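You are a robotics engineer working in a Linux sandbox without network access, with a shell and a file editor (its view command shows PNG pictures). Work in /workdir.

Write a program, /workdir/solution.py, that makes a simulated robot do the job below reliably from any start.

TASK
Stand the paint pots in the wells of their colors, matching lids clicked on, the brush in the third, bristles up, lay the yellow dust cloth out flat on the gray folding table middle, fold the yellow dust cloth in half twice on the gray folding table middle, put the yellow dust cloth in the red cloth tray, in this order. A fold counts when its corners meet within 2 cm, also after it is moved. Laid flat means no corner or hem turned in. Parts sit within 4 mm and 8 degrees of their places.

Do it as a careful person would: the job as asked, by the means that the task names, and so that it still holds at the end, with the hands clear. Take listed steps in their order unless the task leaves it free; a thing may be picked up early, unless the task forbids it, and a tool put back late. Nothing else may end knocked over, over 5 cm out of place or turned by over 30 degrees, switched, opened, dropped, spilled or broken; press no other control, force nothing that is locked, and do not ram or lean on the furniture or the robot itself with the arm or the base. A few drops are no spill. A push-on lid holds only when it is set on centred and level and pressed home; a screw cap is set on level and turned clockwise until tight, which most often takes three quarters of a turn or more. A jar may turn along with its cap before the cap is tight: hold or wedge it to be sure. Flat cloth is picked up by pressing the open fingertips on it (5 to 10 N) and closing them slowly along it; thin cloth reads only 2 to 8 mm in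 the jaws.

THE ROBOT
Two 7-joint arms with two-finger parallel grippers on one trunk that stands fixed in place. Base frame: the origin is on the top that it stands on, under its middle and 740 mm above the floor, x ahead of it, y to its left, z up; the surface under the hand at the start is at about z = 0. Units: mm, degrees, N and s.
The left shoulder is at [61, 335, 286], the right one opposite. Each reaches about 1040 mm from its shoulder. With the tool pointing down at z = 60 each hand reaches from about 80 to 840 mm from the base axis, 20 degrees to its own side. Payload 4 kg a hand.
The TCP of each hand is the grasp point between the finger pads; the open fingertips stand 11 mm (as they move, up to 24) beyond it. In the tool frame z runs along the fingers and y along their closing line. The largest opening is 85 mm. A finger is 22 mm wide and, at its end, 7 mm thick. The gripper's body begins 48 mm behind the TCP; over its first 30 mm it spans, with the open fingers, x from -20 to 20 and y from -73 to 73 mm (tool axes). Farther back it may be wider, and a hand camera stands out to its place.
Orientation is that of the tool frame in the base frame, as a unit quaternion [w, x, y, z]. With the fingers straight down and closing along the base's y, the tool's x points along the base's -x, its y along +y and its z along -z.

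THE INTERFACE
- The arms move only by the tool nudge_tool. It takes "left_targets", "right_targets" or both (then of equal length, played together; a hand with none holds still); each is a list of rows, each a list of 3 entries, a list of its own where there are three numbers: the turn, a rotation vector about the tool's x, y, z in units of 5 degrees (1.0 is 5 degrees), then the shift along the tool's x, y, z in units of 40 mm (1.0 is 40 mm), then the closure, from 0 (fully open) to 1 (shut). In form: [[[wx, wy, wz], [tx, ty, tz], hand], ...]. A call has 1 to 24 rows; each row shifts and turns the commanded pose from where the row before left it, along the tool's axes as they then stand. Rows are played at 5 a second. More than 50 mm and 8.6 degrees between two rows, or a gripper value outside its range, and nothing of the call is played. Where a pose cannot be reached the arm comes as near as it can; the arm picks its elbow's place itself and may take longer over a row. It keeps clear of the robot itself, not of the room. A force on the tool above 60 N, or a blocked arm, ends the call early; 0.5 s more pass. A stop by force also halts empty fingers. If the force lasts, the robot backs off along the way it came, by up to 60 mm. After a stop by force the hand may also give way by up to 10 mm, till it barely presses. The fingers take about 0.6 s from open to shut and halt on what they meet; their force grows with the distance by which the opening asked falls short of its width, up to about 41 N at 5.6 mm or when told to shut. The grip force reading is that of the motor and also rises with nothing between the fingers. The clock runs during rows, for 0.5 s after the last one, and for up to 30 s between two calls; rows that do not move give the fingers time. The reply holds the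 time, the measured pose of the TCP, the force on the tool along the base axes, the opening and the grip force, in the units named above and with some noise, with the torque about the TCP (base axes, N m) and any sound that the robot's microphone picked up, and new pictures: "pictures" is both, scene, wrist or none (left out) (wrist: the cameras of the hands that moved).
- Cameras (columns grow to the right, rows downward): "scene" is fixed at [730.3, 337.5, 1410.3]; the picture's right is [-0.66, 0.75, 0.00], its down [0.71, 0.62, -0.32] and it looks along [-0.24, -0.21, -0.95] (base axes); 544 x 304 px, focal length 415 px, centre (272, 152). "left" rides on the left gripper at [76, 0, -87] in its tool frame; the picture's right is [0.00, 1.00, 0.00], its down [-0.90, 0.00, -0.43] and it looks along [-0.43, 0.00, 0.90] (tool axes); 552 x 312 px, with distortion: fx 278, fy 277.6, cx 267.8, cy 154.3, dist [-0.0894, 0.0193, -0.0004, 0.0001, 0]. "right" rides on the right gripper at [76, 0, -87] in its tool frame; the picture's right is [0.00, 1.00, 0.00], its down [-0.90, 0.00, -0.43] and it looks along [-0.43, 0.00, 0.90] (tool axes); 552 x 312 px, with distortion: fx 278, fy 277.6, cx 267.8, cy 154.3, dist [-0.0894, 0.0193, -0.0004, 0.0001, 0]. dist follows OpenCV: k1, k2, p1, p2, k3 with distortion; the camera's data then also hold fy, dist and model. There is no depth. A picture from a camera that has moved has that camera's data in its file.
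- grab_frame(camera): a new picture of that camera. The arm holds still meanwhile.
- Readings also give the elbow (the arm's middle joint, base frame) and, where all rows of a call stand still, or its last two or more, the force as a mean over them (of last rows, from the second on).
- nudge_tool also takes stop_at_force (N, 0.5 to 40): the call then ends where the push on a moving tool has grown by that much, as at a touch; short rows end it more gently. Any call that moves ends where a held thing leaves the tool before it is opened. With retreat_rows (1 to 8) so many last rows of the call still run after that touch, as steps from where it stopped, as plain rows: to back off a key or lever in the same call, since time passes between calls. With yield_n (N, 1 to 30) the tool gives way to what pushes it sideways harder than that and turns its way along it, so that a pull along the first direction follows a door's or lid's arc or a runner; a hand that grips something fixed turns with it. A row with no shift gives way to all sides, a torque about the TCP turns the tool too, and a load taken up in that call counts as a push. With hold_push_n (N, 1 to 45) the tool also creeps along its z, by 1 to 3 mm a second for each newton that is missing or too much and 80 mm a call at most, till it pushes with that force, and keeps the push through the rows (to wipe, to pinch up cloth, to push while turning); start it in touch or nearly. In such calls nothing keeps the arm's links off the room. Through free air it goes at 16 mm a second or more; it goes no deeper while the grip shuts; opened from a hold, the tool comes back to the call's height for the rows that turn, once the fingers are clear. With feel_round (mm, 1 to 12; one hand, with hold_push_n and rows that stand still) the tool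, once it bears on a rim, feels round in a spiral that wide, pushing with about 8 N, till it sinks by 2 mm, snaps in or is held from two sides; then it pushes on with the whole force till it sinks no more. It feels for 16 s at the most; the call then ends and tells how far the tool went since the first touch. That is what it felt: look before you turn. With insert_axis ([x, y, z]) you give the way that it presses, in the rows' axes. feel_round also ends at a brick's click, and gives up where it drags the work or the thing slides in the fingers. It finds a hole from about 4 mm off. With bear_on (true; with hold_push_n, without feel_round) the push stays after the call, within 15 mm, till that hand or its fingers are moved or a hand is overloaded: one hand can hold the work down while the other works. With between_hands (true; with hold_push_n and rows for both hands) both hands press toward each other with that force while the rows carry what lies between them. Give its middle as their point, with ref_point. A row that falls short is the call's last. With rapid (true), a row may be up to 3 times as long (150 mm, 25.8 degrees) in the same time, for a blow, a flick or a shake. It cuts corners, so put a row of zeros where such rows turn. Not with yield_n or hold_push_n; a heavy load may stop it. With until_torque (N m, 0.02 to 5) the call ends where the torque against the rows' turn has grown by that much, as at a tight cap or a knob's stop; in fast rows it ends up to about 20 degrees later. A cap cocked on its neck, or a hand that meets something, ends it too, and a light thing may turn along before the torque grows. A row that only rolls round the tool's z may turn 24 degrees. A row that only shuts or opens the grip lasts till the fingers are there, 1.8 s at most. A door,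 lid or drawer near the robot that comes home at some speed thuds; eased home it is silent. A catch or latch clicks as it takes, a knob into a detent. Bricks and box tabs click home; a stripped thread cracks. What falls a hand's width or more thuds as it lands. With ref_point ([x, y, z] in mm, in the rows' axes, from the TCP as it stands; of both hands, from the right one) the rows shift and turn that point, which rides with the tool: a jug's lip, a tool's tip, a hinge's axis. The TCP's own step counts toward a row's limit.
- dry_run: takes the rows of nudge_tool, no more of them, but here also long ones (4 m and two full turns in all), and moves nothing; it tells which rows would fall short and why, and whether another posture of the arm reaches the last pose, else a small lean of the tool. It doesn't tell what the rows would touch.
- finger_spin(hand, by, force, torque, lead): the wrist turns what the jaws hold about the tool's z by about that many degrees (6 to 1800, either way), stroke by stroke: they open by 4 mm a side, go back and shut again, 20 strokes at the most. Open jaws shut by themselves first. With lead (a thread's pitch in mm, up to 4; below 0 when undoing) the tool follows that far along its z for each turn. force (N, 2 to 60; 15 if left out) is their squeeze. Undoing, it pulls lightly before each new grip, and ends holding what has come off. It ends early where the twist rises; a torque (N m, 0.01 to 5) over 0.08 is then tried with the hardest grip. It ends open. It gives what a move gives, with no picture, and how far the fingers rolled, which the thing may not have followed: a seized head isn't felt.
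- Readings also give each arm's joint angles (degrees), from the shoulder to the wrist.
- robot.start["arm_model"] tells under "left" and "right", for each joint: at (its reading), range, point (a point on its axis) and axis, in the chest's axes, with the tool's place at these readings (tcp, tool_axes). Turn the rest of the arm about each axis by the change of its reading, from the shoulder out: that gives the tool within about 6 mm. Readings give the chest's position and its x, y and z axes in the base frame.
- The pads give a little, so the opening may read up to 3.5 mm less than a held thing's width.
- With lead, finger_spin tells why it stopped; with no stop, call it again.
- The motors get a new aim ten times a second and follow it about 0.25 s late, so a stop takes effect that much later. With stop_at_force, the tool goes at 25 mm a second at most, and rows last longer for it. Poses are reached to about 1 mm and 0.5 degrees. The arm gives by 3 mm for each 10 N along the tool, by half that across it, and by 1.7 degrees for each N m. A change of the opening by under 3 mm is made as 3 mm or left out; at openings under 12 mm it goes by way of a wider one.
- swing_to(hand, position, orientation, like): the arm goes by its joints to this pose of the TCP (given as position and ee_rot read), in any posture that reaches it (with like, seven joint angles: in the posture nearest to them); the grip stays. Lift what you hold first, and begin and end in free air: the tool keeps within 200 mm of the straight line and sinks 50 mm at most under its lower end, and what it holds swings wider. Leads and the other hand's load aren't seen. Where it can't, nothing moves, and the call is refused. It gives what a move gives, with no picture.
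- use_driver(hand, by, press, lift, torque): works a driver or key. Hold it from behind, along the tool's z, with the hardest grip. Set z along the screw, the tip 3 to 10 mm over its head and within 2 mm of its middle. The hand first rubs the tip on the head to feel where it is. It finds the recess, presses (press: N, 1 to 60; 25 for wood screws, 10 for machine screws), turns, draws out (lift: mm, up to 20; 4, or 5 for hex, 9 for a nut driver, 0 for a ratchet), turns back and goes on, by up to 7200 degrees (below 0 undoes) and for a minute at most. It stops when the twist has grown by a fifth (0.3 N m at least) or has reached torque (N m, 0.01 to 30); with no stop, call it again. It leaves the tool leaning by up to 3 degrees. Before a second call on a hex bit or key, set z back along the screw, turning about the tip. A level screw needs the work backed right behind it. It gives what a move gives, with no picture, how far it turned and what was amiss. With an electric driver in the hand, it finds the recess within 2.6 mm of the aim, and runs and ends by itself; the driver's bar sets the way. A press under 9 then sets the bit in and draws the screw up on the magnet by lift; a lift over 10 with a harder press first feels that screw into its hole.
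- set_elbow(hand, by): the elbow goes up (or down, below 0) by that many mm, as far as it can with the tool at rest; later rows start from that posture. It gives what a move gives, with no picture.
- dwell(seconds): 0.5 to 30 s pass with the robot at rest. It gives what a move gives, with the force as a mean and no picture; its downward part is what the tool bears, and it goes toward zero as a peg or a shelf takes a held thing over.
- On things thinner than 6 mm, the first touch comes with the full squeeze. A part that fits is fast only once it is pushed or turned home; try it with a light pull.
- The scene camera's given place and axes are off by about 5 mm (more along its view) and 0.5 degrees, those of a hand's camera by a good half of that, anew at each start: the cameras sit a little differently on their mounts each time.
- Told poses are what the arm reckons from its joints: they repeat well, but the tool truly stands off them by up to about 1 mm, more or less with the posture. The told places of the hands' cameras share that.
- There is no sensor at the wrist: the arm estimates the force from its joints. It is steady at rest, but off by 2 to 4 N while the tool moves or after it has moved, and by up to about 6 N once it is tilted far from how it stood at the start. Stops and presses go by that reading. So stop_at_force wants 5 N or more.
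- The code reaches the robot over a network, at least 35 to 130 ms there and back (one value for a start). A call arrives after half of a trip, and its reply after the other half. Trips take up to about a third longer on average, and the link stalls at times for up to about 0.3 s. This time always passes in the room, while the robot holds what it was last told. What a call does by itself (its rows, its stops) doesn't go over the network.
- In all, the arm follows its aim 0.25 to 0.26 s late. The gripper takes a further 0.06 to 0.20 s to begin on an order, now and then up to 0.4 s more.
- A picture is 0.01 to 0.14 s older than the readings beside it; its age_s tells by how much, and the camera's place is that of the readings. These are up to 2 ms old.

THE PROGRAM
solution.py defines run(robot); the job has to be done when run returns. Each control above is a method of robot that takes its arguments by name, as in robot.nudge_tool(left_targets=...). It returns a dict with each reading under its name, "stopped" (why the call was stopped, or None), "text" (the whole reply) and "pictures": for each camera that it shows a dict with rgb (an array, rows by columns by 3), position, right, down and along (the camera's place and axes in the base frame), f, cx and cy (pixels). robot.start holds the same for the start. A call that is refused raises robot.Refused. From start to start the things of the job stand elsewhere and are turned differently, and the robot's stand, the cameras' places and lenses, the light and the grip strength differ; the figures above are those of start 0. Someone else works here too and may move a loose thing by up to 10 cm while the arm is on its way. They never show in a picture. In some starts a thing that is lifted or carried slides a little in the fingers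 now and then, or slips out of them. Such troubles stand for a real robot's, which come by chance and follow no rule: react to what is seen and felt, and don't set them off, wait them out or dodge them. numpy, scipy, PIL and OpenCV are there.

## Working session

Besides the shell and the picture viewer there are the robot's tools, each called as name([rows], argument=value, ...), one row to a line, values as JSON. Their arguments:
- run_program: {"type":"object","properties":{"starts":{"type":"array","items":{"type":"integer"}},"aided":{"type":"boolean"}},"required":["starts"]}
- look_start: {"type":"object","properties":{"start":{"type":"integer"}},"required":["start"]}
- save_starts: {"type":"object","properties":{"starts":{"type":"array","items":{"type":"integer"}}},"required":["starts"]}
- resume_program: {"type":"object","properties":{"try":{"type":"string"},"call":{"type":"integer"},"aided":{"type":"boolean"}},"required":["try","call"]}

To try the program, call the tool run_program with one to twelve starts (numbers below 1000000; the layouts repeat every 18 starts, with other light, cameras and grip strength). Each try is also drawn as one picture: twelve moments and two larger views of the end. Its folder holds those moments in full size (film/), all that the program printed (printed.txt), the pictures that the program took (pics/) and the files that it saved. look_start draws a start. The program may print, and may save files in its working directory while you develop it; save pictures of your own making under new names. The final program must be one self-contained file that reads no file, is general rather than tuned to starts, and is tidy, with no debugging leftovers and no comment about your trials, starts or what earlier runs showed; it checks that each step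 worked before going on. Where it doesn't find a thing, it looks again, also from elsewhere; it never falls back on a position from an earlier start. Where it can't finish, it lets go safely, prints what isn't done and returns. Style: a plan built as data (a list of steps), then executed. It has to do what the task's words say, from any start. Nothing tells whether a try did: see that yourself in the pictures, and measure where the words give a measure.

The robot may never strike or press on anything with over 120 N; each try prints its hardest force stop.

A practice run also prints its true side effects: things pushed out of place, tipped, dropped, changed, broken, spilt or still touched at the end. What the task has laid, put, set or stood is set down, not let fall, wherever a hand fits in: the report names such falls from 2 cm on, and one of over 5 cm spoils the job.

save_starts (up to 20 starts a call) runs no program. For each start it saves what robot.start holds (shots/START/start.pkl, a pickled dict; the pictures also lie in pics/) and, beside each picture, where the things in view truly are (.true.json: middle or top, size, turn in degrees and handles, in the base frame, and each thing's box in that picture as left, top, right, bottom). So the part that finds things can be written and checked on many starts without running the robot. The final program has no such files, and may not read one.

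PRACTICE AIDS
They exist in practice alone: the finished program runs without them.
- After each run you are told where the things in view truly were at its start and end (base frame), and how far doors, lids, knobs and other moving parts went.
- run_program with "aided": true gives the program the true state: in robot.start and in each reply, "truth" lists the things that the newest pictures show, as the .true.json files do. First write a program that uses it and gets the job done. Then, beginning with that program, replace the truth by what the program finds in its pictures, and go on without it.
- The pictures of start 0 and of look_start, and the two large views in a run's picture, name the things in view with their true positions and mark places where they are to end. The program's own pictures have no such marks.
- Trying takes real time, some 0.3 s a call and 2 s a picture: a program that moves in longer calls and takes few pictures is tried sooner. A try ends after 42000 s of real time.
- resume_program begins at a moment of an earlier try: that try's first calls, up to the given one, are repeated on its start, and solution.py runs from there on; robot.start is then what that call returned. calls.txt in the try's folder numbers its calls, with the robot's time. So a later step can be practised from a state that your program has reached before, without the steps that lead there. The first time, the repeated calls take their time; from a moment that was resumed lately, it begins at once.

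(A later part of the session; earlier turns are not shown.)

```bash
cd /workdir; cat src/g_cloth.py
```

```text
# ---------------------------------------------------------------- handling the cloth
# Most moves with the cloth are of one kind: pinch it, let it hang, glide it onto the table and let go.
# Held by two corners it spreads out. Held by the ends of its middle line it falls in half, corner on corner.

MIDDLE_SIZE = 400.0
ROBOT_BLOCKS = [block((0, 0), (0, 0), 50, 60), block((0, 0), (42, 0), 32, 110),
                block((61, 335), (61, 335), 54, 300), block((61, -335), (61, -335), 54, 300)]


@dataclasses.dataclass
class Grip:
    """A place to pinch: the fingers close along the heading, give or take the play in degrees."""
    xy: np.ndarray
    heading: float
    opening: float
    play: float = 0.0
    height: float = 2.0
    upright: float = 12.0       # the lean that costs one
    slant: float = None         # at a corner: from the heading to the line that halves the corner


@dataclasses.dataclass
class Hold:
    """How the cloth hangs from its grips, and how it is to lie behind them when it has landed."""
    grips: list
    span: float                 # between the hands
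    drop: float                 # from the fingertips down to the hem
    lead: float                 # of the cloth ahead of the hands
    width: float
    body: float = None          # held by an edge or a corner: the heading from there into the cloth
    lean: tuple = (0.0,)        # of the fingers, in the last keys
    strict: float = 12.0        # the miss of that lean that costs one
    rear: tuple = (0.0, 0.0)    # toward the side that had better trail, as long as the cost of its leading
    stray: float = 25.0         # the cost of landing wholly outside the table's middle
    nearest: float = 0.0        # the least x that is sought for the middle of the landed cloth
    then: object = None         # from a flight to the holds that may come next, the likeliest first
    after: object = None        # from a flight to the further cost of how it leaves the cloth

    @property
    def length(self):
        return self.drop + self.lead

    @property
    def glide(self):
        """Rows of distance ahead and height of the fingertips that lay the cloth out behind them, hem first."""
        drop = self.drop
        return np.array([(0, drop + 18), (70, drop - 22), (drop / 2 + 58, drop / 2), (drop + 14, 32), (drop + 36, 18)])


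class Lay(Hold):
    """A hold by an edge. Its glide ends straight down, so that the held hem lands ahead, and with a stroke onward."""
    OVER, SLANT, PULL, LEAN = 28.0, -4.0, 2.8, 28.0

    @property
    def length(self):
        return self.drop + self.lead + 20

    @property
    def glide(self):
        drop, end = self.drop, self.drop + 32
        return np.vstack([super().glide[:3], (drop + 10, self.OVER + 16), (end, self.OVER),
                          (end + self.SLANT, 10), (end + self.SLANT, 5), (end + 35, 5)])


@dataclasses.dataclass
class Flight:
    """A planned move: each hand's grip and its keys from the pinch on, and how the cloth lands."""
    cost: float
    hold: Hold
    grips: dict
    keys: dict
    course: float
    shape: np.ndarray           # the landed cloth's corners, the two by the hands first

    def part(self, first, last=None):
        return [keys[first:last] for keys in self.keys.values()]


class ClothHandler:
    """Plans and makes single moves with the cloth."""

    def __init__(self, scene):
        self.scene, self.body = scene, scene.body

    # ------------------------------------------------------------ planning

    @staticmethod
    def pinch_ways(hand, grip):
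        """The ways down onto a grip, with their costs."""
        ways, costs = [], []
        for turn in (0.0, -grip.play, grip.play)[:3 if grip.play else 1]:
            for yaw in hand.yaws(grip.xy, grip.heading + 90 + turn):
                for lean in (0, -4, 4, -10, 10, -20, 20):
                    low = tip_pose(grip.xy + heading(yaw) * lean * 0.4, grip.height + abs(lean) * 0.17, yaw,
                                   heading(yaw) * lean, grip.opening)
                    ways.append([moved(low, dz=SAFE_HEIGHT), moved(low, dz=40), low])
                    costs.append((turn / 15) ** 2 + (lean / grip.upright) ** 2)
        return np.array(ways), np.array(costs)

    def pinches(self, grips, keep=3):
        """The cheapest ways to take the grips, no two alike in their wrists' turns: (cost, {hand: (grip, pose)})."""
        body, found = self.body, []
        for hands in itertools.permutations(body.hands):
            options = [self.pinch_ways(hand, grip) for hand, grip in zip(hands, grips)]
            options += [(np.array([[body.rest_pose(hands[1])] * 3]), 0.0)] * (2 - len(grips))
            trials = [Rehearsal(hand, ways, body.blocks(), steps=1) for hand, (ways, _) in zip(hands, options)]
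            costs = [trial.cost + extra for trial, (_, extra) in zip(trials, options)]
            picks = np.array(list(itertools.product(*[np.argsort(cost)[:10] for cost in costs])))
            gaps = gap_between(trials[0].balls[picks[:, 0]], COARSE_RADII, trials[1].balls[picks[:, 1]], COARSE_RADII)
            total = sum(cost[pick] for cost, pick in zip(costs, picks.T)) + 2 * squeeze(gaps.min(1), 10, 45)
            seen = []
            for i in np.argsort(total):
                lows = np.array([trial.ways[pick, -1] for trial, pick in zip(trials, picks[i])])
                if total[i] < FORBIDDEN and all(abs(lows[:, 3] - other).max() > 90 for other in seen):
                    seen.append(lows[:, 3])
                    found.append((float(total[i]), dict(zip(hands, zip(grips, lows)))))
        return sorted(found, key=lambda option: option[0])[:keep]

    def ease(self, grips):
        """The cost of taking these grips."""
        return min([FORBIDDEN] + [cost for cost, _ in self.pinches(grips, 1)])

    def outside(self, corners):
        """The share of a rectangle that lies outside the table's middle."""
        u, v = (share.reshape(-1, 1) for share in np.meshgrid(*[np.linspace(0.03, 0.97, 12)] * 2))
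        points = corners[..., :1, :] + u * (corners[..., 1:2, :] - corners[..., :1, :]) \
            + v * (corners[..., 3:, :] - corners[..., :1, :])
        return np.clip((abs(points - self.scene.middle).max(-1) - MIDDLE_SIZE / 2) / 24 + 0.5, 0, 1).mean(-1)

    def room(self, points):
        """How far these places on the table are from the robot and from all that stands there."""
        tray = self.scene.tray
        beside = (abs(spun(points - tray.xy, -tray.yaw)) - (tray.LENGTH / 2, tray.WIDTH / 2)).max(-1)
        return np.minimum(plan_gap(points, np.array(ROBOT_BLOCKS + self.body.things())).min(-1), beside)

    def landings(self, hold):
        """Places to land the cloth on: rows of cost, the hands' last x and y, and their course; and the cloth's corners."""
        shifts = np.array([(x, y) for x in range(-40, 161, 20) for y in range(-120, 121, 30)], float)
        centres = np.maximum(self.scene.middle, (hold.nearest, -math.inf)) + shifts
        along, aside = np.linspace(20 - hold.glide[-1, 0], hold.lead + 6, 21), np.linspace(-0.5, 0.5, 17) * hold.width
        swept = np.array([*itertools.product(along, aside[::8]), *itertools.product(along[::10], aside)])
        rows, corners = [], []
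        for course in range(-180, 180, 15):
            ends = centres + heading(course) * (hold.length / 2 - hold.lead)
            shapes = centres[:, None] + rectangle((0, 0), course, hold.length, hold.width)
            cost = hold.stray * self.outside(shapes) + (shifts ** 2).sum(1) / 130 ** 2 \
                + 2 * squeeze(self.room(ends[:, None] + spun(swept, course)).min(1), 4, 25)
            best = np.argsort(cost)[[0, 1, 2, 4, 7, 11, 17, 25]]
            rows.append(np.c_[cost[best], ends[best], np.full(len(best), course)]), corners.append(shapes[best])
        rows, corners = np.vstack(rows), np.vstack(corners)
        return rows[rows[:, 0] < FORBIDDEN], corners[rows[:, 0] < FORBIDDEN]

    @staticmethod
    def ways(hold, taken, ends, courses):
        """For each landing, each hand's keys from the pinch to the end of the glide, and how far the cloth turns."""
        glide, places = hold.glide, np.array([grip.xy for grip, _ in taken.values()])
        centre = places.mean(0)
        line = bearing(places[0] - places[-1]) if len(places) == 2 else hold.body + 90
        if hold.body is None:
            turns = wrap(courses - line - 90, 180)
        else:
            ahead = line + 90 + 180 * (abs(wrap(line + 90 - hold.body)) < 90)
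            turns = wrap(courses - ahead)
        onward = np.array([heading(course) for course in courses])
        shares = np.r_[0, 0, 0.33, 0.67, [1] * (1 + len(glide))]
        ways = {}
        for (hand, (grip, low)), side in zip(taken.items(), (1, -1) if len(places) == 2 else (0,)):
            half = np.array([[heading(line + turn * share) * side for share in shares] for turn in turns])
            keys = np.zeros(half.shape[:2] + (7,))
            keys[:, :, :2] = centre + (ends - onward * glide[-1, 0] - centre)[:, None] * shares[:, None] + half * hold.span / 2
            keys[:, 5:, :2] += onward[:, None] * glide[:, :1]
            keys[:, 0, :2] = grip.xy
            keys[:, :, 2] = np.r_[max(min(110.0, hold.drop / 2), tip_of(low)[2]), [hold.drop + 45] * 4, glide[:, 1]]
            twist = 0.0
            if grip.slant is not None:
                twist = wrap(bearing(-heading(line) * side - heading(ahead)) - grip.heading - grip.slant)
            keys[:, :, 3] = low[3] + turns[:, None] * shares + twist * np.r_[0, 0.5, [1] * (3 + len(glide))]
            ways[hand] = keys
        wishes = onward[:, None] * np.r_[[0] * (len(shares) - len(hold.lean)), hold.lean][:, None]
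        leans = easy_leans({hand: keys[:, :, :3].reshape(-1, 3) for hand, keys in ways.items()}, wishes.reshape(-1, 2))
        for hand, (grip, low) in taken.items():
            keys = ways[hand]
            keys[:, :, 4:6] = leans[hand].reshape(wishes.shape)
            keys[:, 0, 4:6] = (keys[:, 0, 4:6] + low[4:6]) / 2
            ways[hand] = np.concatenate([np.tile(low, (len(turns), 1, 1)), by_tips(keys)], 1)
        return ways, turns

    def flights(self, hold):
        """The flights that can be made with a hold, the easiest first."""
        pinches = self.pinches(hold.grips)
        rows, shapes = self.landings(hold) if pinches else ((), ())
        flights = []
        for cost, taken in pinches if len(rows) else ():
            ways, turns = self.ways(hold, taken, rows[:, 1:3], rows[:, 3])
            total = cost + rows[:, 0] + (turns / 120) ** 2 \
                + np.maximum(0, np.array([heading(angle) for angle in rows[:, 3] - turns]) @ hold.rear)
            easy, onward = np.ones(len(rows), bool), np.array([heading(course) for course in rows[:, 3]])
            for hand, keys in ways.items():
                leans = (keys[:, -len(hold.lean):, 4:6] * onward[:, None]).sum(2)
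                total += (((leans - hold.lean) / hold.strict) ** 2).mean(1)
                azimuth = np.degrees(np.arctan2(*(keys[:, :, 1::-1] - hand.model.shoulder[1::-1]).transpose(2, 0, 1)))
                easy &= abs(keys[:, :, 3] - azimuth).max(1) < 185
            picks = np.flatnonzero(easy)[np.argsort(total[easy])[:48]]
            strains = self.body.rate({hand: keys[picks] for hand, keys in ways.items()}) if len(picks) else ()
            flights += [(Flight(total[i] + strain, hold, {hand: grip for hand, (grip, _) in taken.items()},
                                {hand: keys[i] for hand, keys in ways.items()}, rows[i, 3], shapes[i]), strain)
                        for i, strain in zip(picks, strains)]
        flights.sort(key=lambda pair: pair[0].cost)
        for flight, strain in flights[:3] if flights and flights[0][0].cost >= FORBIDDEN else ():
            eased, flight.keys = self.body.polish(flight.keys, np.r_[[0.02] * (len(hold.glide) + 4), 0.1, 0.3])
            flight.cost += eased - strain
        return sorted((flight for flight, _ in flights if flight.cost < FORBIDDEN), key=lambda flight: flight.cost)

    def plan(self, hold):
        """The best flight for a hold, with a view to the move that is to follow it; or None."""
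        tried = []
        for flight in self.flights(hold):
            if flight.cost >= min([FORBIDDEN] + [other.cost - 0.3 for other in tried]) or len(tried) == 16:
                break
            if all(abs(flight.shape - other.shape).max() > 45 for other in tried):
                flight.cost += hold.after(flight) if hold.after else 0
                if hold.then:
                    flight.cost += min(FORBIDDEN / 2, max(self.ease(following.grips) for following in hold.then(flight)))
                tried.append(flight)
        tried.sort(key=lambda flight: flight.cost)
        best = None
        for flight in tried[:5]:
            if best and best.cost < flight.cost + 1.5:
                break
            if hold.then and flight.cost < FORBIDDEN / 2:
                following = self.flights(hold.then(flight)[0])
                flight.cost += min(following[0].cost, FORBIDDEN / 4) * 0.7 if following else FORBIDDEN / 2
            best = flight if not best or flight.cost < best.cost else best
        return best

    # ------------------------------------------------------------ moving

    def hover(self, lows):
        """Brings the fingertips just over these poses; a hand with none keeps out of the way."""
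        body = self.body
        body.travel({hand: moved(lows[hand], dz=SAFE_HEIGHT) if hand in lows else body.rest_pose(hand) for hand in body.hands})
        body.play_out(Path(*lows).to(*[moved(low, dz=14) for low in lows.values()]))

    def press(self, hands, force):
        """Sets the hovering fingertips on the cloth."""
        self.body.play_out(Path(*hands).up(-13, rows=2))
        self.body.play(Path(*hands).wait(4), hold_push_n=force)

    def slide_jaws(self, hands, openings, force, stroke=(0.0, 0.0)):
        """Opens or closes the fingers step by step while their tips stay pressed on the cloth.

        The tips reach out as they close, and the hand makes room for that a row late, so that the push never drops."""
        path, step = Path(*hands), np.array(stroke) / len(openings)
        rises = 0.6 * np.diff(tip_reach(np.r_[hands[0].aim[6], openings]))
        for opening, rise in zip(openings, rises if rises.sum() < 0 else np.r_[0.3, rises]):
            path.to(*[moved(p, step, rise, opening) for p in path.ends()])
        self.body.play(path.wait(2) if step.any() else path, hold_push_n=force)

    def rise_to(self, hands, height, speed):
        self.body.play_out(Path(*hands).to(*[moved(hand.aim, dz=height - tip_of(hand.aim)[2]) for hand in hands], speed=speed))

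    def pinch(self, flight, force):
        """Pinches the cloth up and lifts it a little; gives the thickness in each of the hold's grips."""
        hands, opening = list(flight.keys), flight.hold.grips[0].opening
        self.hover({hand: keys[0] for hand, keys in flight.keys.items()})
        self.press(hands, force)
        self.slide_jaws(hands, [*np.linspace(opening, 14, max(2, round(opening / 16)))[1:], 0.0], force)
        self.rise_to(hands, 26, 60)
        return np.array([hand.opening for hand in hands])

    def put_back(self, flight, opening):
        """Undoes a pinch: the fingers draw the cloth flat again as they open."""
        hands = list(flight.keys)
        self.rise_to(hands, 4, 60)
        self.body.play(Path(*hands).wait(3), hold_push_n=7)
        self.slide_jaws(hands, np.linspace(14, opening, round(opening / 14)), 7)
        self.rise_to(hands, 35, 90)

    def hang(self, flight):
        """Lifts the pinched cloth and draws the hands apart, a hem till it is taut. The rest of the flight keeps that span."""
        hands, wide = list(flight.keys), [keys[2] for keys in flight.keys.values()]
        slack = max(0.0, flight.hold.span - apart(flight.hold.grips[0].xy, flight.hold.grips[-1].xy))
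        line = unit((tip_of(wide[0]) - tip_of(wide[-1]))[:2])

        def widened(by):
            return [moved(p, side * line * by / 2) for p, side in zip(wide, (1, -1))]

        def tension():
            return float((hands[-1].force - hands[0].force)[:2] @ line / 2)

        self.body.play_out(Path(*hands).through(flight.part(1, 2), 130).through([[p] for p in widened(-slack)], 190).wait(1))
        if len(hands) < 2:
            return
        gain = -min(slack, 16) * isinstance(flight.hold, Lay)
        if slack + gain > 8 and self.body.play(Path(*hands).to(*widened(gain), speed=14), stop_at_force=12):
            gain = apart(*[tip_of(hand.pose) for hand in hands]) - flight.hold.span - 8
        if isinstance(flight.hold, Lay):
            for gain in np.arange(gain, min(gain + 37, 21), 4):
                self.body.play_out(Path(*hands).to(*widened(gain)).wait(3))
                if tension() > Lay.PULL:
                    break
            log('EV taut', round(flight.hold.span + gain), round(tension(), 1))
        first, second = flight.part(2)
        lines = (first - second)[:, :2] / np.linalg.norm((first - second)[:, :2], axis=1, keepdims=True)
        first[:, :2] += lines * gain / 2
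        second[:, :2] -= lines * gain / 2

    def glide(self, flight):
        """Lets the pinched cloth hang, and lays it out behind the hands."""
        hands = list(flight.keys)
        self.hang(flight)
        self.body.play_out(Path(*hands).through(flight.part(2, 7), 190).wait(4))
        self.body.play_out(Path(*hands).through(flight.part(7, 9), 150).through(flight.part(9, 11), 90))

    def let_go(self, flight):
        """Lets go of a crease and draws the fingers off it."""
        path = Path(*flight.keys).grip(36, 2).wait(1)
        self.body.play_out(path.to(*[moved(p, heading(flight.course) * 40, 30) for p in path.ends()], speed=80).up(70))

    def set_down(self, flight):
        """Lands the held hem. The fingers open, pressed on it, as they stroke onward, and so draw the pinches flat."""
        hands, landed = list(flight.keys), [moved(keys[-2], dz=np.linalg.norm(keys[-2, 4:6]) * 0.17) for keys in flight.keys.values()]
        self.body.play_out(Path(*hands).through(flight.part(-3, -2), 60).to(*landed, speed=60).wait(1))
        self.body.play(Path(*hands).wait(3), hold_push_n=7)
        self.slide_jaws(hands, np.linspace(12, 44, 5), 7, heading(flight.course) * np.diff(flight.hold.glide[-2:, 0]))
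        self.body.play_out(Path(*hands).up(30, speed=90).up(70))

    def pat(self, spots, outward, height=2.0):
        """Presses a crease flat with the shut fingertips, spot after spot, with their broad side outward."""
        body, options = self.body, []
        for hand in body.hands:
            ways, costs = [], []
            for yaw, lean, aside in itertools.product(hand.yaws(spots[0], bearing(outward) + 90), (0, -10, 10, -20, 20), (0, -5, 5)):
                lows = [tip_pose(spot, height + abs(aside) * 0.19, yaw, outward * lean + across(outward) * aside)
                        for spot in (spots[0], spots[-1])]
                ways.append([moved(lows[0], dz=SAFE_HEIGHT), *lows, moved(lows[1], dz=SAFE_HEIGHT)])
                costs.append((lean / 14) ** 2 + (aside / 4) ** 2)
            costs = body.rate({hand: np.array(ways)}) + costs
            options.append((costs.min() + (hand is body.right), hand, ways[np.argmin(costs)]))
        cost, hand, way = min(options, key=lambda option: option[0])
        if cost >= FORBIDDEN:
            for part in np.array_split(spots, 2) if len(spots) > 2 else ():
                self.pat(part, outward, height)
            return
        body.travel({other: way[0] if other is hand else body.rest_pose(other) for other in body.hands})
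        path = Path(hand)
        for low in np.linspace(way[1], way[2], len(spots)):
            body.play_out(path.to(moved(low, dz=20)).to(moved(low, dz=3), speed=50))
            body.play(Path(hand).wait(5), hold_push_n=14)
            path = Path(hand).to(moved(low, dz=20))
        body.play_out(path.up(80))

    def drag(self, corners, goal):
        """Slides a folded cloth, with the open fingertips pressed on its middle, till its corners lie at the goal."""
        hand, start, end = self.body.left, corners.mean(0), goal.mean(0)
        diagonal = bearing(corners[3] - corners[1])
        shares, ways, costs = np.linspace(0, 1, 7), [], []
        least = wrap(bearing(goal[3] - goal[1]) - diagonal)
        for bow, late, yaw, lean, whole in itertools.product((0, 0.12, -0.1, -0.2), (0.0, 0.35), hand.yaws(start, diagonal, 45),
                                                             (0, -8, 8, -16, 16), (least, least + 360)[:1 + (least < -90)]):
            places = start + np.outer(shares, end - start) + np.outer(np.sin(np.pi * shares ** 0.7), across(end - start) * bow)
            turns = whole * np.clip((shares - late) / 0.6, 0, 1)
            room = self.room(np.array([place + spun(corners - start, turn) for place, turn in zip(places, turns)]))
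            ways.append([pose(place, 7 + abs(lean) * 0.17, yaw + turn, heading(yaw + turn) * lean, 80) for place, turn in zip(places, turns)])
            costs.append(abs(bow) * 8 + abs(lean) / 4 + late + abs(whole) / 90 + abs(wrap(yaw - diagonal - 90, 180)) / 20
                         + 3 * np.minimum(squeeze(room[1:].min(), 0, 30), 20))
        ways = by_tips(ways)
        costs = self.body.rate({hand: ways}) + costs
        if costs.min() >= FORBIDDEN:
            raise Trouble("no way to slide the cloth")
        way = ways[np.argmin(costs)]
        self.hover({hand: way[0]})
        self.press([hand], 9)
        self.body.play(Path(hand).through([way[1:] + np.eye(7)[2] * (hand.aim[2] - way[0, 2])], 90).wait(1), hold_push_n=9)
        self.body.play_out(Path(hand).up(30, speed=80).up(70))
```

```bash
cd /workdir; cat src/a_core.py src/b_plan.py
```

```text
import contextlib
import dataclasses
import functools
import itertools
import math
import re

import cv2
import numpy as np
from scipy import ndimage, optimize
from scipy.spatial.transform import Rotation

FULL_OPEN = 85.0
CAMERA_TILT = 25.5
CAMERA_PLACE = np.array([76.0, 0.0, -87.0])
WRIST_TO_TCP = 309.5
GIVE = 0.3                      # mm that the arm gives along the tool for each newton


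class Trouble(Exception):
    """A step cannot go on as planned."""


# ---------------------------------------------------------------- geometry
# A hand's pose is seven numbers: x, y, z of the TCP, the heading of the tool's x (the camera's side),
# the lean of the fingers toward the base's x and y, in degrees, and the opening.

def unit(v):
    v = np.asarray(v, float)
    return v / max(np.linalg.norm(v), 1e-9)


def apart(a, b):
    return float(np.linalg.norm(np.asarray(a)[:2] - np.asarray(b)[:2]))


def heading(degrees):
    return np.array([math.cos(math.radians(degrees)), math.sin(math.radians(degrees))])


def bearing(v):
    return math.degrees(math.atan2(v[1], v[0]))


def wrap(degrees, period=360.0):
    return (degrees + period / 2) % period - period / 2


def across(v):
    return np.array([-v[1], v[0]])


def spun(v, degrees):
    """Vectors in the plane, turned anticlockwise."""
    c, s = heading(degrees)
    return np.asarray(v, float) @ np.array([[c, s], [-s, c]])


def pose(xy, z, yaw, lean=(0.0, 0.0), opening=FULL_OPEN):
    return np.array([xy[0], xy[1], z, yaw, lean[0], lean[1], opening], float)


def axes_of(p):
    """The tool's axes, as columns, for one pose or an array of poses."""
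    flat = np.radians(np.reshape(p, (-1, 7))[:, 3:6])
    zero = np.zeros(len(flat))
    c, s = np.cos(flat[:, 0]), np.sin(flat[:, 0])
    upright = np.stack([c, s, zero, s, -c, zero, zero, zero, zero - 1], 1).reshape(-1, 3, 3)
    lean = Rotation.from_rotvec(np.c_[flat[:, 2], -flat[:, 1], zero]).as_matrix()
    return (lean @ upright).reshape(np.shape(p)[:-1] + (3, 3))


def pose_of(position, axes, near_yaw, opening):
    z = axes[:, 2]
    lean = unit(z[:2]) * math.degrees(math.acos(np.clip(-z[2], -1, 1)))
    upright = Rotation.from_rotvec([-lean[1], lean[0], 0.0], degrees=True).as_matrix() @ axes
    return pose(position, position[2], near_yaw + wrap(bearing(upright[:, 0]) - near_yaw), lean, opening)


def moved(p, dxy=(0.0, 0.0), dz=0.0, opening=None):
    p = p + np.array([dxy[0], dxy[1], dz, 0, 0, 0, 0.0])
    if opening is not None:
        p[6] = opening
    return p


def tip_reach(opening):
    """How far the fingertips stand beyond the TCP at this opening."""
    return 24.0 - 0.935 * (56.94 - np.sqrt(57.15 ** 2 - (opening / 2 - 4.9) ** 2))


def tip_pose(xy, z, yaw, lean=(0.0, 0.0), opening=0.0):
    """The pose that puts the middle between the fingertips at this place."""
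    return by_tips(pose(xy, z, yaw, lean, opening))


def by_tips(poses):
    """Poses given by the place of the fingertips, as poses of the TCP."""
    poses = np.array(poses)
    poses[..., :3] -= axes_of(poses)[..., 2] * tip_reach(poses[..., 6, None])
    return poses


def tip_of(p):
    return p[:3] + axes_of(p)[:, 2] * tip_reach(p[6])


def view_pose(xy, height, yaw, tilt=CAMERA_TILT, opening=FULL_OPEN):
    """The pose whose camera looks at this place from this height: straight down at the full tilt."""
    p = pose(np.asarray(xy)[:2] + heading(yaw) * height * math.tan(math.radians(CAMERA_TILT - tilt)),
             height, yaw, heading(yaw) * tilt, opening)
    p[:3] -= axes_of(p) @ CAMERA_PLACE
    return p


def rows_between(a, b, step=45.0, angle=8.0):
    d = b - a
    tilt, lean = math.hypot(d[4], d[5]), max(math.hypot(a[4], a[5]), math.hypot(b[4], b[5]))
    return max(np.linalg.norm(d[:3]) / step, math.hypot(abs(d[3]) + tilt * lean / 120, tilt) / angle)


# ---------------------------------------------------------------- the arms

class Kinematics:
    """An arm's joints, worked for many postures at once."""

    def __init__(self, model, chest, chest_axes, sign):
        frame = np.array(chest_axes, float).T
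        self.sign = sign
        self.rest = np.radians(model["at"])
        self.limits = np.array(model["range"], float)
        self.points = np.array(model["point"]) @ frame.T + chest
        self.axes = np.array([unit(a) for a in model["axis"]]) @ frame.T
        self.skews = np.array([np.cross(np.eye(3), a) for a in self.axes])
        self.tcp = frame @ model["tcp"] + chest
        self.tool = Rotation.from_matrix(frame @ np.array(model["tool_axes"]).T).as_matrix()
        self.foot, self.shoulder = self.points[0], self.points[1]
        self.upper = np.linalg.norm(self.points[3] - self.points[1])
        self.fore = np.linalg.norm(self.points[5] - self.points[3])

    def forward(self, q):
        """For each posture: the TCP, the tool's axes, and each joint's point and axis."""
        rot, shift = np.tile(np.eye(3), (len(q), 1, 1)), np.zeros((len(q), 3))
        points, axes = np.empty((len(q), 7, 3)), np.empty((len(q), 7, 3))
        for i, skew in enumerate(self.skews):
            points[:, i], axes[:, i] = rot @ self.points[i] + shift, rot @ self.axes[i]
            angle = (q[:, i] - self.rest[i])[:, None, None]
            rot = rot @ (np.eye(3) + np.sin(angle) * skew + (1 - np.cos(angle)) * (skew @ skew))
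            shift = points[:, i] - rot @ self.points[i]
        return rot @ self.tcp + shift, rot @ self.tool, points, axes

    def follow(self, q, poses, rounds=3):
        """The postures that the least joint motion reaches, their joints' points, and the misses in mm."""
        goal, q = axes_of(poses), q.copy()
        for left in range(rounds, -1, -1):
            tcp, tool, points, axes = self.forward(q)
            twist = np.cross(tool, goal, axis=1).sum(2) / 2
            miss = np.c_[poses[:, :3] - tcp, 200 * twist]
            size = np.linalg.norm(miss, axis=1)
            if not left or size.max() < 1:
                return q, points, size
            jac = np.concatenate([np.cross(axes, tcp[:, None] - points), 200 * axes], 2)
            miss *= np.minimum(1, 120 / np.maximum(size, 1e-6))[:, None]
            q += (jac @ np.linalg.solve(jac.transpose(0, 2, 1) @ jac + 60 * np.eye(6), miss[..., None]))[..., 0]

    def upright(self, poses):
        """The postures with the elbow up that reach these poses."""
        z = axes_of(poses)[:, :, 2]
        arm = poses[:, :3] - WRIST_TO_TCP * z - self.shoulder
        span = np.clip(np.linalg.norm(arm, axis=1), abs(self.upper - self.fore) + 1, self.upper + self.fore - 1)
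        azimuth = np.arctan2(arm[:, 1], arm[:, 0])
        lift = np.arctan2(np.hypot(arm[:, 0], arm[:, 1]), arm[:, 2]) - np.arccos(
            (self.upper ** 2 + span ** 2 - self.fore ** 2) / (2 * self.upper * span))
        bend = np.arccos((span ** 2 - self.upper ** 2 - self.fore ** 2) / (2 * self.upper * self.fore))
        pitch = np.arctan2(z[:, 0] * np.cos(azimuth) + z[:, 1] * np.sin(azimuth), z[:, 2]) % (2 * np.pi)
        roll = -self.sign * (np.radians(poses[:, 3]) - azimuth)
        q = np.c_[-self.sign * azimuth, lift, 0 * lift, bend, 0 * lift, pitch - lift - bend, roll]
        return self.follow(q, poses, 12)[0]


class Hand:
    """One arm: its model, its newest readings and the pose that it was last told."""

    def __init__(self, side, start):
        self.side = side
        self.sign = 1 if side == "left" else -1
        self.model = Kinematics(start["arm_model"][side], np.array(start["chest position"]), start["chest axes"],
                                self.sign)
        self.read(start)
        self.aim = moved(self.pose, opening=FULL_OPEN)

    def read(self, reply):
        def get(name):
            return np.array(reply[f"{self.side}_{name}"], float)

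        w, x, y, z = get("ee_rot")
        self.joints = np.radians(get("joint angles"))
        self.force = get("wrist_force")
        self.opening = float(get("gripper_width"))
        rolled = self.joints.copy()
        rolled[[4, 6]] = 0
        axes = self.model.forward(rolled[None])[3][0]
        yaw = wrap(bearing(axes[5]) - 90) - self.sign * math.degrees(
            self.joints[6] + self.joints[4] * math.cos(self.joints[5]))
        self.pose = pose_of(get("position"), Rotation.from_quat([x, y, z, w]).as_matrix(), yaw, self.opening)

    def outward(self, xy):
        """The heading from the shoulder to this place: the middle of the wrist's range there."""
        return bearing(np.asarray(xy)[:2] - self.model.shoulder[:2])

    def yaws(self, xy, yaw, period=180.0):
        """The headings, whole periods from this one, that lie in the wrist's range at this place."""
        middle = self.outward(xy)
        first = middle + wrap(yaw - middle, period)
        count = int(180 / period) + 1
        return [first + k * period for k in range(-count, count + 1) if abs(first + k * period - middle) < 165]


class Path:
    """Rows for one hand or both, gathered before they are played."""

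    def __init__(self, *hands):
        self.hands = hands
        self.rows = {hand: [hand.aim] for hand in hands}

    def ends(self):
        return [self.rows[hand][-1] for hand in self.hands]

    def to(self, *goals, speed=220.0, rows=1):
        """Straight on to one pose for each hand, at most at this speed in mm/s."""
        count = max([rows] + [math.ceil(rows_between(a, b, speed / 5) - 1e-6) for a, b in zip(self.ends(), goals)])
        for hand, start, goal in zip(self.hands, self.ends(), goals):
            self.rows[hand] += [start + (goal - start) * i / count for i in range(1, count + 1)]
        return self

    def through(self, keys, speed=220.0):
        """On through a list of poses for each hand, without halting at them."""
        keys = np.array([np.vstack([start, way]) for start, way in zip(self.ends(), keys)])
        legs = [max(rows_between(a, b, speed / 5) for a, b in zip(keys[:, i], keys[:, i + 1])) + 1e-6
                for i in range(keys.shape[1] - 1)]
        marks = np.r_[0, np.cumsum(legs)]
        times = np.linspace(0, marks[-1], math.ceil(marks[-1]) + 1)[1:]
        for hand, way in zip(self.hands, keys):
            self.rows[hand] += list(np.array([np.interp(times, marks, column) for column in way.T]).T)
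        return self

    def up(self, dz, **how):
        return self.to(*[moved(p, dz=dz) for p in self.ends()], **how)

    def grip(self, opening, rows=1):
        return self.to(*[moved(p, opening=opening) for p in self.ends()], rows=rows)

    def wait(self, rows):
        return self.to(*self.ends(), rows=rows)


# ---------------------------------------------------------------- rehearsing a motion

FORBIDDEN = 100.0               # the cost from which a way is not gone
SAFE_HEIGHT = 130.0             # fingertips this high pass over all that stands on the table
SWING_HEIGHT = 180.0            # and from this height they do so in a swing, which may sink

# Balls that cover the hand, in the tool's axes: x, y when shut, y gained for each mm of opening, z, radius.
FINGER_BALLS = np.array([(x, s * y, s * 0.5, z, r) for s in (-1, 1) for x, y, z, r in (
    (-6, 3, -5, 5), (6, 3, -5, 5), (-5, 5, -18, 7), (5, 5, -18, 7), (0, 9, -32, 11), (0, 16, -48, 15))])
PALM_BALLS = np.array([(0, -41, -0.14, -68, 22), (0, 41, 0.14, -68, 22), (0, 0, 0, -75, 28), (0, 0, 0, -115, 44),
                       (0, 0, 0, -160, 46), (0, 0, 0, -210, 46), (0, 0, 0, -260, 48), (0, 0, 0, -310, 54),
                       (78, 0, 0, -97, 33), (45, 0, 0, -120, 30)])
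HAND_BALLS = np.vstack([FINGER_BALLS, PALM_BALLS])
COLUMN_HEIGHTS = np.arange(30.0, 300, 50)
BALL_RADII = np.r_[HAND_BALLS[:, 4], [48.0] * 4, [54.0] * 6, [52.0] * len(COLUMN_HEIGHTS)]
OUTER = slice(0, len(HAND_BALLS))
COARSE = np.r_[4, 10, len(FINGER_BALLS):len(BALL_RADII)]
COARSE_RADII = BALL_RADII[COARSE] + np.r_[18, 18, [0] * (len(COARSE) - 2)]
# The robot's own middle: its foot, the plate on it, the mast and the head.
TRUNK_BALLS = np.array([(0, 0, 15, 54), (45, 0, 98, 36), (0, 0, 98, 40), (-50, 0, 98, 40), (-100, 0, 98, 45)]
                       + [(-0.27 * z, 0, 100 + z, 32) for z in range(40, 800, 45)] + [(-220, 0, 950, 130)], float)


def hand_balls(poses):
    opening = poses[..., 6, None]
    z = HAND_BALLS[:, 3] + (np.arange(len(HAND_BALLS)) < len(FINGER_BALLS)) * tip_reach(opening)
    local = np.stack([HAND_BALLS[:, 0] + 0 * z, HAND_BALLS[:, 1] + HAND_BALLS[:, 2] * opening, z], -1)
    return poses[..., None, :3] + local @ np.swapaxes(axes_of(poses), -1, -2)


def arm_balls(model, poses, points):
    shoulder, elbow, wrist = (points[..., i, None, :] for i in (1, 3, 5))
    column = np.c_[np.tile(model.foot[:2], (len(COLUMN_HEIGHTS), 1)), COLUMN_HEIGHTS]
    return np.concatenate([hand_balls(poses),
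                           wrist + (elbow - wrist) * np.linspace(0.2, 0.8, 4)[:, None],
                           elbow + (shoulder - elbow) * np.linspace(0, 0.85, 6)[:, None],
                           np.broadcast_to(column, poses.shape[:-1] + column.shape)], -2)


def gap_between(a, a_radii, b, b_radii):
    """The least gap between two sets of balls, over all leading axes."""
    square = (a ** 2).sum(-1)[..., :, None] + (b ** 2).sum(-1)[..., None, :] - 2 * a @ np.swapaxes(b, -1, -2)
    return (np.sqrt(np.maximum(square, 0)) - a_radii[:, None] - b_radii).min((-1, -2))


def block(a, b, radius, height):
    """Something that stands on the table: a line in the plane, a radius round it, and its height."""
    return np.array([a[0], a[1], b[0], b[1], radius, height], float)


def table_top(left_edge):
    return block((-1e4, left_edge - 1e5), (1e4, left_edge - 1e5), 1e5, 0)


def plan_gap(xy, blocks):
    """How far each point lies from each block's outline, seen from above."""
    start, line = blocks[:, :2], blocks[:, 2:4] - blocks[:, :2]
    offset = np.asarray(xy)[..., None, :2] - start
    along = np.clip((offset * line).sum(-1) / np.maximum((line ** 2).sum(-1), 1e-9), 0, 1)
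    return np.linalg.norm(offset - along[..., None] * line, axis=-1) - blocks[:, 4]


def block_gap(balls, radii, blocks):
    if not len(blocks):
        return np.full(balls.shape[:-2], 1e3)
    blocks = np.array(blocks)
    side, above = plan_gap(balls, blocks), balls[..., 2, None] - blocks[:, 5]
    gap = np.hypot(np.maximum(side, 0), np.maximum(above, 0)) + np.minimum(np.maximum(side, above), 0)
    return (gap - radii[:, None]).min((-1, -2))


def squeeze(margin, hard, easy):
    """A cost that is nothing with an easy margin, 1 at the hard limit and forbidding beyond it."""
    short = np.maximum(easy - margin, 0) / (easy - hard)
    return np.where(margin < hard, FORBIDDEN * short, short ** 2)


LEANS = np.array([[(x, y) for y in range(-40, 41, 8)] for x in range(-32, 33, 8)], float)


def lean_strains(hand, tips, leans):
    """How hard it comes to the arm to have its fingertips at each place with each of that place's leans."""
    angle = np.radians(np.linalg.norm(leans, axis=-1, keepdims=True))
    back = np.concatenate([-np.radians(leans) * np.sinc(angle / np.pi), np.cos(angle)], -1)
    arm = tips[:, None, None] + back * (WRIST_TO_TCP + 24) - hand.model.shoulder
    span, aside = np.linalg.norm(arm, axis=-1), np.linalg.norm(arm[..., :2], axis=-1)
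    trunk = gap_between(tips[:, None, None, None] + back[..., None, :] * np.array([[110.0], [220.0], [330.0]]),
                        np.full(3, 52.0), TRUNK_BALLS[:9, :3], TRUNK_BALLS[:9, 3])
    return sum((np.maximum(short, 0) / scale) ** 2 for short, scale in (
        (280 - span, 14), (span - 695, 14), (190 - aside, 40), (35 - trunk, 12), (angle[..., 0] - 0.72, 0.03)))


def easy_leans(tips, wishes):
    """For each hand and place of its fingertips, a lean near the wished one that keeps the arm at ease.

    Hands that are near each other splay apart, and lean alike along the line between them."""
    first, last = (tips[hand][:, :2] for hand in (list(tips)[0], list(tips)[-1]))
    span = np.linalg.norm(last - first, axis=1)[:, None, None, None]
    line = np.where(span > 1, (last - first)[:, None, None] / np.maximum(span, 1), [1.0, 0.0])
    grid = LEANS[..., :1] * line + LEANS[..., 1:] * line[..., ::-1] * [-1, 1]
    costs, splays = {}, {}
    for hand, side in zip(tips, (1, -1)):
        splays[hand] = line * side * np.clip((160 - span) / 6, 0, 12) * (span > 1)
        costs[hand] = lean_strains(hand, tips[hand], grid + splays[hand]) \
            + ((grid - wishes[:, None, None]) ** 2).sum(-1) / 15 ** 2
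    shared = sum(cost.min(2, keepdims=True) for cost in costs.values())
    leans = {}
    for hand, cost in costs.items():
        cost = np.where(span[..., 0] < 200, cost - cost.min(2, keepdims=True) + shared, cost)
        weight = np.exp(-4 * (cost - cost.min((1, 2), keepdims=True)))[..., None]
        leans[hand] = (weight * grid).sum((1, 2)) / weight.sum((1, 2)) + splays[hand][:, 0, 0]
    return leans


class Rehearsal:
    """Ways that one hand might go, each a list of key poses, tried on the arm's model."""

    def __init__(self, hand, ways, blocks, from_here=False, steps=3, leaving=False):
        self.ways = np.array(ways)
        model = hand.model
        share = np.arange(1, steps + 1)[:, None] / steps
        legs = self.ways[:, :-1, None] + np.diff(self.ways, axis=1)[:, :, None] * share
        poses = np.concatenate([self.ways[:, :1], legs.reshape(len(ways), -1, 7)], 1)
        q = np.tile(hand.joints, (len(ways), 1)) if from_here else model.upright(poses[:, 0])
        joints, points, misses = [], [], []
        poses = poses[:, int(leaving):]
        for i in range(poses.shape[1]):
            q, at, miss = model.follow(q, poses[:, i], 6)
            joints.append(q), points.append(at), misses.append(miss)
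        self.joints = np.degrees(np.stack(joints, 1))
        balls = arm_balls(model, poses, np.stack(points, 1))
        self.balls = balls[:, :, COARSE]
        room = np.minimum(self.joints - model.limits[:, 0], model.limits[:, 1] - self.joints).min(1)
        own = len(BALL_RADII) - len(COLUMN_HEIGHTS) - 1
        self.parts = {
            "reach": squeeze(-np.max(misses, 0), -6.0, -2.0),
            "joints": squeeze(room, np.array([8, 8, 8, 2.5, 8, 3, 7]), np.array([40, 30, 60, 14, 50, 15, 35])).sum(1),
            "trunk": squeeze(gap_between(self.balls, COARSE_RADII, TRUNK_BALLS[:, :3], TRUNK_BALLS[:, 3]).min(1), 8, 35),
            "column": squeeze(gap_between(balls[:, :, OUTER], BALL_RADII[OUTER], balls[:, :, own:],
                                          BALL_RADII[own:]).min(1), 15, 45),
            "things": 3 * squeeze(block_gap(balls[:, :, OUTER], BALL_RADII[OUTER], blocks[1:]).min(1), 1.5, 14),
            "table": squeeze(block_gap(balls[:, :, len(FINGER_BALLS):own], BALL_RADII[len(FINGER_BALLS):own],
                                       blocks[:1]).min(1), 6, 20)}
        self.cost = sum(self.parts.values())

    def clear_of(self, balls):
        return squeeze(gap_between(self.balls, COARSE_RADII, balls, COARSE_RADII).min(1), 10, 45)


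class Body:
    """The robot's controls."""

    def __init__(self, robot):
        self.robot = robot
        self.left, self.right = self.hands = [Hand(side, robot.start) for side in ("left", "right")]
        self.reply = robot.start
        self.heard, self.row_reached = "", 0
        self.table = table_top(1e4)
        self.things = lambda: []

    def blocks(self):
        """The table's top and then all that stands on it."""
        return [self.table] + self.things()

    def other(self, hand):
        return self.right if hand is self.left else self.left

    def take(self, reply):
        self.reply = reply
        self.heard += reply["text"]
        for hand in self.hands:
            hand.read(reply)
        return reply["stopped"]

    @staticmethod
    def row(a, b):
        axes = axes_of(a)
        spin = Rotation.from_matrix(axes.T @ axes_of(b)).as_rotvec(degrees=True) / 5
        return [spin.tolist(), (axes.T @ (b[:3] - a[:3]) / 40).tolist(), float(np.clip(1 - b[6] / FULL_OPEN, 0, 1))]

    def play(self, path, **options):
        """Plays a path; tells why it stopped early, or None."""
        count = len(path.rows[path.hands[0]]) - 1
        for first in range(0, count, 24):
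            rows = {hand: path.rows[hand][first:first + 25] for hand in path.hands}
            targets = {hand.side + "_targets": [self.row(a, b) for a, b in zip(poses, poses[1:])]
                       for hand, poses in rows.items()}
            stopped = self.take(self.robot.nudge_tool(**targets, **options))
            for hand, poses in rows.items():
                hand.aim = poses[-1]
                if stopped or "hold_push_n" in options or rows_between(hand.aim, hand.pose, 1.6, 1.0) > 1:
                    down = axes_of(hand.pose)[:, 2]
                    load = -float(hand.force @ down)
                    hand.aim = moved(hand.pose, opening=hand.aim[6])
                    hand.aim[:3] += down * GIVE * (load if load > 4 and not stopped else 0)
            if stopped:
                row = re.search(r"row (\d+)", stopped)
                self.row_reached = min(count, first + (int(row.group(1)) if row else 24))
                return stopped
        return None

    def play_out(self, path):
        """Plays a path to its end, also where the cloth leaves a hand on the way; tells whether it did leave."""
        stopped, left = self.play(path), False
        while stopped:
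            if "left the tool" not in stopped:
                raise Trouble(f"the way is barred: {stopped}")
            rest = [path.rows[hand][self.row_reached:] for hand in path.hands]
            path, left = Path(*path.hands).through(rest, 130), True
            stopped = self.play(path)
        return left

    def rate(self, ways):
        """The cost of each way. Both hands go the ways of the same number together; a hand with none rests."""
        trials = [Rehearsal(hand, ways.get(hand, [[self.rest_pose(hand)]]), self.blocks()) for hand in self.hands]
        return trials[0].cost + trials[1].cost + 2 * trials[0].clear_of(trials[1].balls)

    def polish(self, ways, stiffness, rounds=5, count=36):
        """Searches at random for leans that make these ways easier; the fingertips keep their places.

        For each key, the stiffness is the cost of ten degrees; the first key keeps its lean. Gives the cost and the ways."""
        random = np.random.default_rng(0)
        tips = {hand: np.array([np.r_[tip_of(p), p[3:]] for p in way]) for hand, way in ways.items()}
        places = np.linspace(0, 4, len(stiffness))[:, None]
        blend = np.maximum(0, 1 - abs(places - np.arange(1, 5)))
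        blend[1:, 0] = np.maximum(blend[1:, 0], places[1:, 0] < 1)
        best, spread = np.zeros((len(ways), 4, 2)), 9.0
        for _ in range(rounds):
            shape = (count,) + best.shape
            draws = best + spread * (random.normal(size=shape) * 0.6 + random.normal(size=(count, 1, 4, 2)) * 0.7) \
                * (random.random((count, 1, 4, 1)) < 0.7)
            draws[0] = best
            offsets = np.zeros((count, len(ways), len(stiffness), 7))
            offsets[..., 4:6] = blend @ draws
            tried = {hand: by_tips(keys + offsets[:, i]) for i, (hand, keys) in enumerate(tips.items())}
            costs = self.rate(tried) + ((offsets / 10) ** 2).sum((1, 3)) @ stiffness
            i = np.argmin(costs)
            best, spread = draws[i], spread * (0.9 if costs[i] > FORBIDDEN else 0.6)
        return float(costs[i]), {hand: keys[i] for hand, keys in tried.items()}

    def swing(self, hand, goal):
        """Goes by the joints to this pose, with the elbow up; tells what hindered it, or None."""
        if tip_of(hand.aim)[2] < SWING_HEIGHT - 10:
            self.play(Path(hand).up(SWING_HEIGHT - tip_of(hand.aim)[2]))
        x, y, z, w = Rotation.from_matrix(axes_of(goal)).as_quat()
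        like = np.degrees(hand.model.upright(goal[None])[0])
        try:
            stopped = self.take(self.robot.swing_to(hand=hand.side, position=goal[:3].tolist(),
                                                    orientation=[w, x, y, z], like=like.tolist()))
        except self.robot.Refused as refusal:
            return str(refusal)
        hand.aim = moved(hand.pose, opening=hand.aim[6])
        return stopped

    def rest_pose(self, hand):
        return pose((410, 450) if hand is self.left else (420, -350), 260, 5, opening=hand.aim[6])

    def routes(self, hand, goal):
        """Ways of five keys from where the hand is to the goal: at once, early or late, over the top or by the side."""
        start, rest = hand.aim, self.rest_pose(hand)
        quarters = [start + (goal - start) * i / 4 for i in range(5)]
        bow = np.outer([0, 0.8, 1, 0.8, 0], np.eye(7)[2] * 90)
        out = np.outer([0, 0.8, 1, 0.8, 0], np.r_[heading(hand.outward(quarters[2])) * 110, np.zeros(5)])
        rest[3] = quarters[2][3]
        ways = np.array([quarters, quarters + bow, quarters + out, quarters + out + bow,
                         [start, quarters[2], goal, goal, goal], [start, start, start, quarters[2], goal],
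                         [start, rest, rest, rest, goal], [start, rest, goal, goal, goal]])
        lengths = [sum(rows_between(a, b) for a, b in zip(way, way[1:])) for way in ways]
        return ways, np.array(lengths) / 25 + [0, 0.1, 0.1, 0.2, 0.3, 0.3, 0.3, 0.3]

    def best_route(self, goals):
        """The best routes of the left and the right hand to their goals, and their cost."""
        routes = [self.routes(hand, goals[hand]) for hand in self.hands]
        trials = [Rehearsal(hand, ways, self.blocks(), True, leaving=True) for hand, (ways, _) in zip(self.hands, routes)]
        left, right = (trial.cost + (trial.joints[:, -1, 2] / 60) ** 2 + extra for trial, (_, extra) in zip(trials, routes))
        gaps = gap_between(trials[0].balls[:, None], COARSE_RADII, trials[1].balls[None], COARSE_RADII)
        total = left[:, None] + right + 2 * squeeze(gaps[:, :, 1:].min(2), 8, 45)
        i, j = np.unravel_index(np.argmin(total), total.shape)
        return (routes[0][0][i], routes[1][0][j]), float(total[i, j])

    def route(self, goals):
        """The best routes to the goals, and their cost; a hand with no goal gives way if it must."""
        ways, cost = self.best_route({hand: goals.get(hand, hand.aim) for hand in self.hands})
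        if len(goals) == 1 and cost > 2:
            aside = self.best_route({hand: goals.get(hand, self.rest_pose(hand)) for hand in self.hands})
            ways, cost = min((ways, cost), (aside[0], aside[1] + 0.5), key=lambda choice: choice[1])
        return ways, cost

    def go(self, ways):
        moving = {hand: way for hand, way in zip(self.hands, ways) if np.ptp(way, axis=0).max() > 1e-6}
        return self.play(Path(*moving).through(moving.values())) if moving else None

    def draw_near(self, goals):
        """Goes a part of the way and sets the elbows right there, since they drift on long ways; tells whether it could."""
        for shares in ((1, 0.7), (0.7, 1), (0.7, 0.7), (1, 0), (0, 1), (0.4, 0.4)):
            ways, cost = self.best_route({hand: hand.aim + (goals.get(hand, hand.aim) - hand.aim) * share
                                          for hand, share in zip(self.hands, shares)})
            if cost < 8:
                stopped = self.go(ways)
                self.raise_elbows(self.hands, 6)
                return not stopped
        return False

    def travel(self, goals):
        """Takes the hands through free air to these poses."""
        low = [hand for hand in goals if tip_of(hand.aim)[2] < SAFE_HEIGHT - 25 and apart(hand.aim, goals[hand]) > 40]
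        if low:
            self.play(Path(*low).to(*[moved(hand.aim, dz=SAFE_HEIGHT - tip_of(hand.aim)[2]) for hand in low]))
        self.raise_elbows(goals, 45)
        ways, cost = self.route(goals)
        if cost >= FORBIDDEN and self.draw_near(goals):
            ways, cost = self.route(goals)
        stopped = self.go(ways) if cost < FORBIDDEN else self.swing_round(goals)
        if not stopped and not self.arrived(goals):
            stopped = self.swing_round(goals) or (None if self.arrived(goals) else "an arm fell short")
        if stopped:
            raise Trouble(f"the way is barred: {stopped}")

    def raise_elbows(self, hands, drift):
        """Brings back up the elbows that have drifted sideways by more than so many degrees."""
        for hand in hands:
            if abs(math.degrees(hand.joints[2])) > drift:
                with contextlib.suppress(self.robot.Refused):
                    self.take(self.robot.set_elbow(hand=hand.side, by=150))

    def arrived(self, goals):
        """Whether the hands are at their goals, with the arms at ease."""
        self.raise_elbows(goals, 22)
        return all(rows_between(hand.pose, goal, 9, 5) < 1 and abs(math.degrees(hand.joints[2])) < 80
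                   for hand, goal in goals.items())

    def swing_round(self, goals):
        """Reaches the goals by the joints and by way of the rest poses, where no straight route serves."""
        for hand in sorted(self.hands, key=lambda hand: -hand.sign * hand.aim[1]):
            if rows_between(hand.aim, self.rest_pose(hand)) > 0.5 or abs(math.degrees(hand.joints[2])) > 45:
                self.swing(hand, self.rest_pose(hand))
        ways, cost = self.best_route({hand: goals.get(hand, hand.aim) for hand in self.hands})
        if cost < FORBIDDEN:
            return self.go(ways)
        for hand, goal in goals.items():
            stopped = self.swing(hand, moved(goal, dz=max(0.0, SWING_HEIGHT - tip_of(goal)[2])))
            if stopped:
                return stopped
        return self.play(Path(*goals).to(*goals.values()))
```

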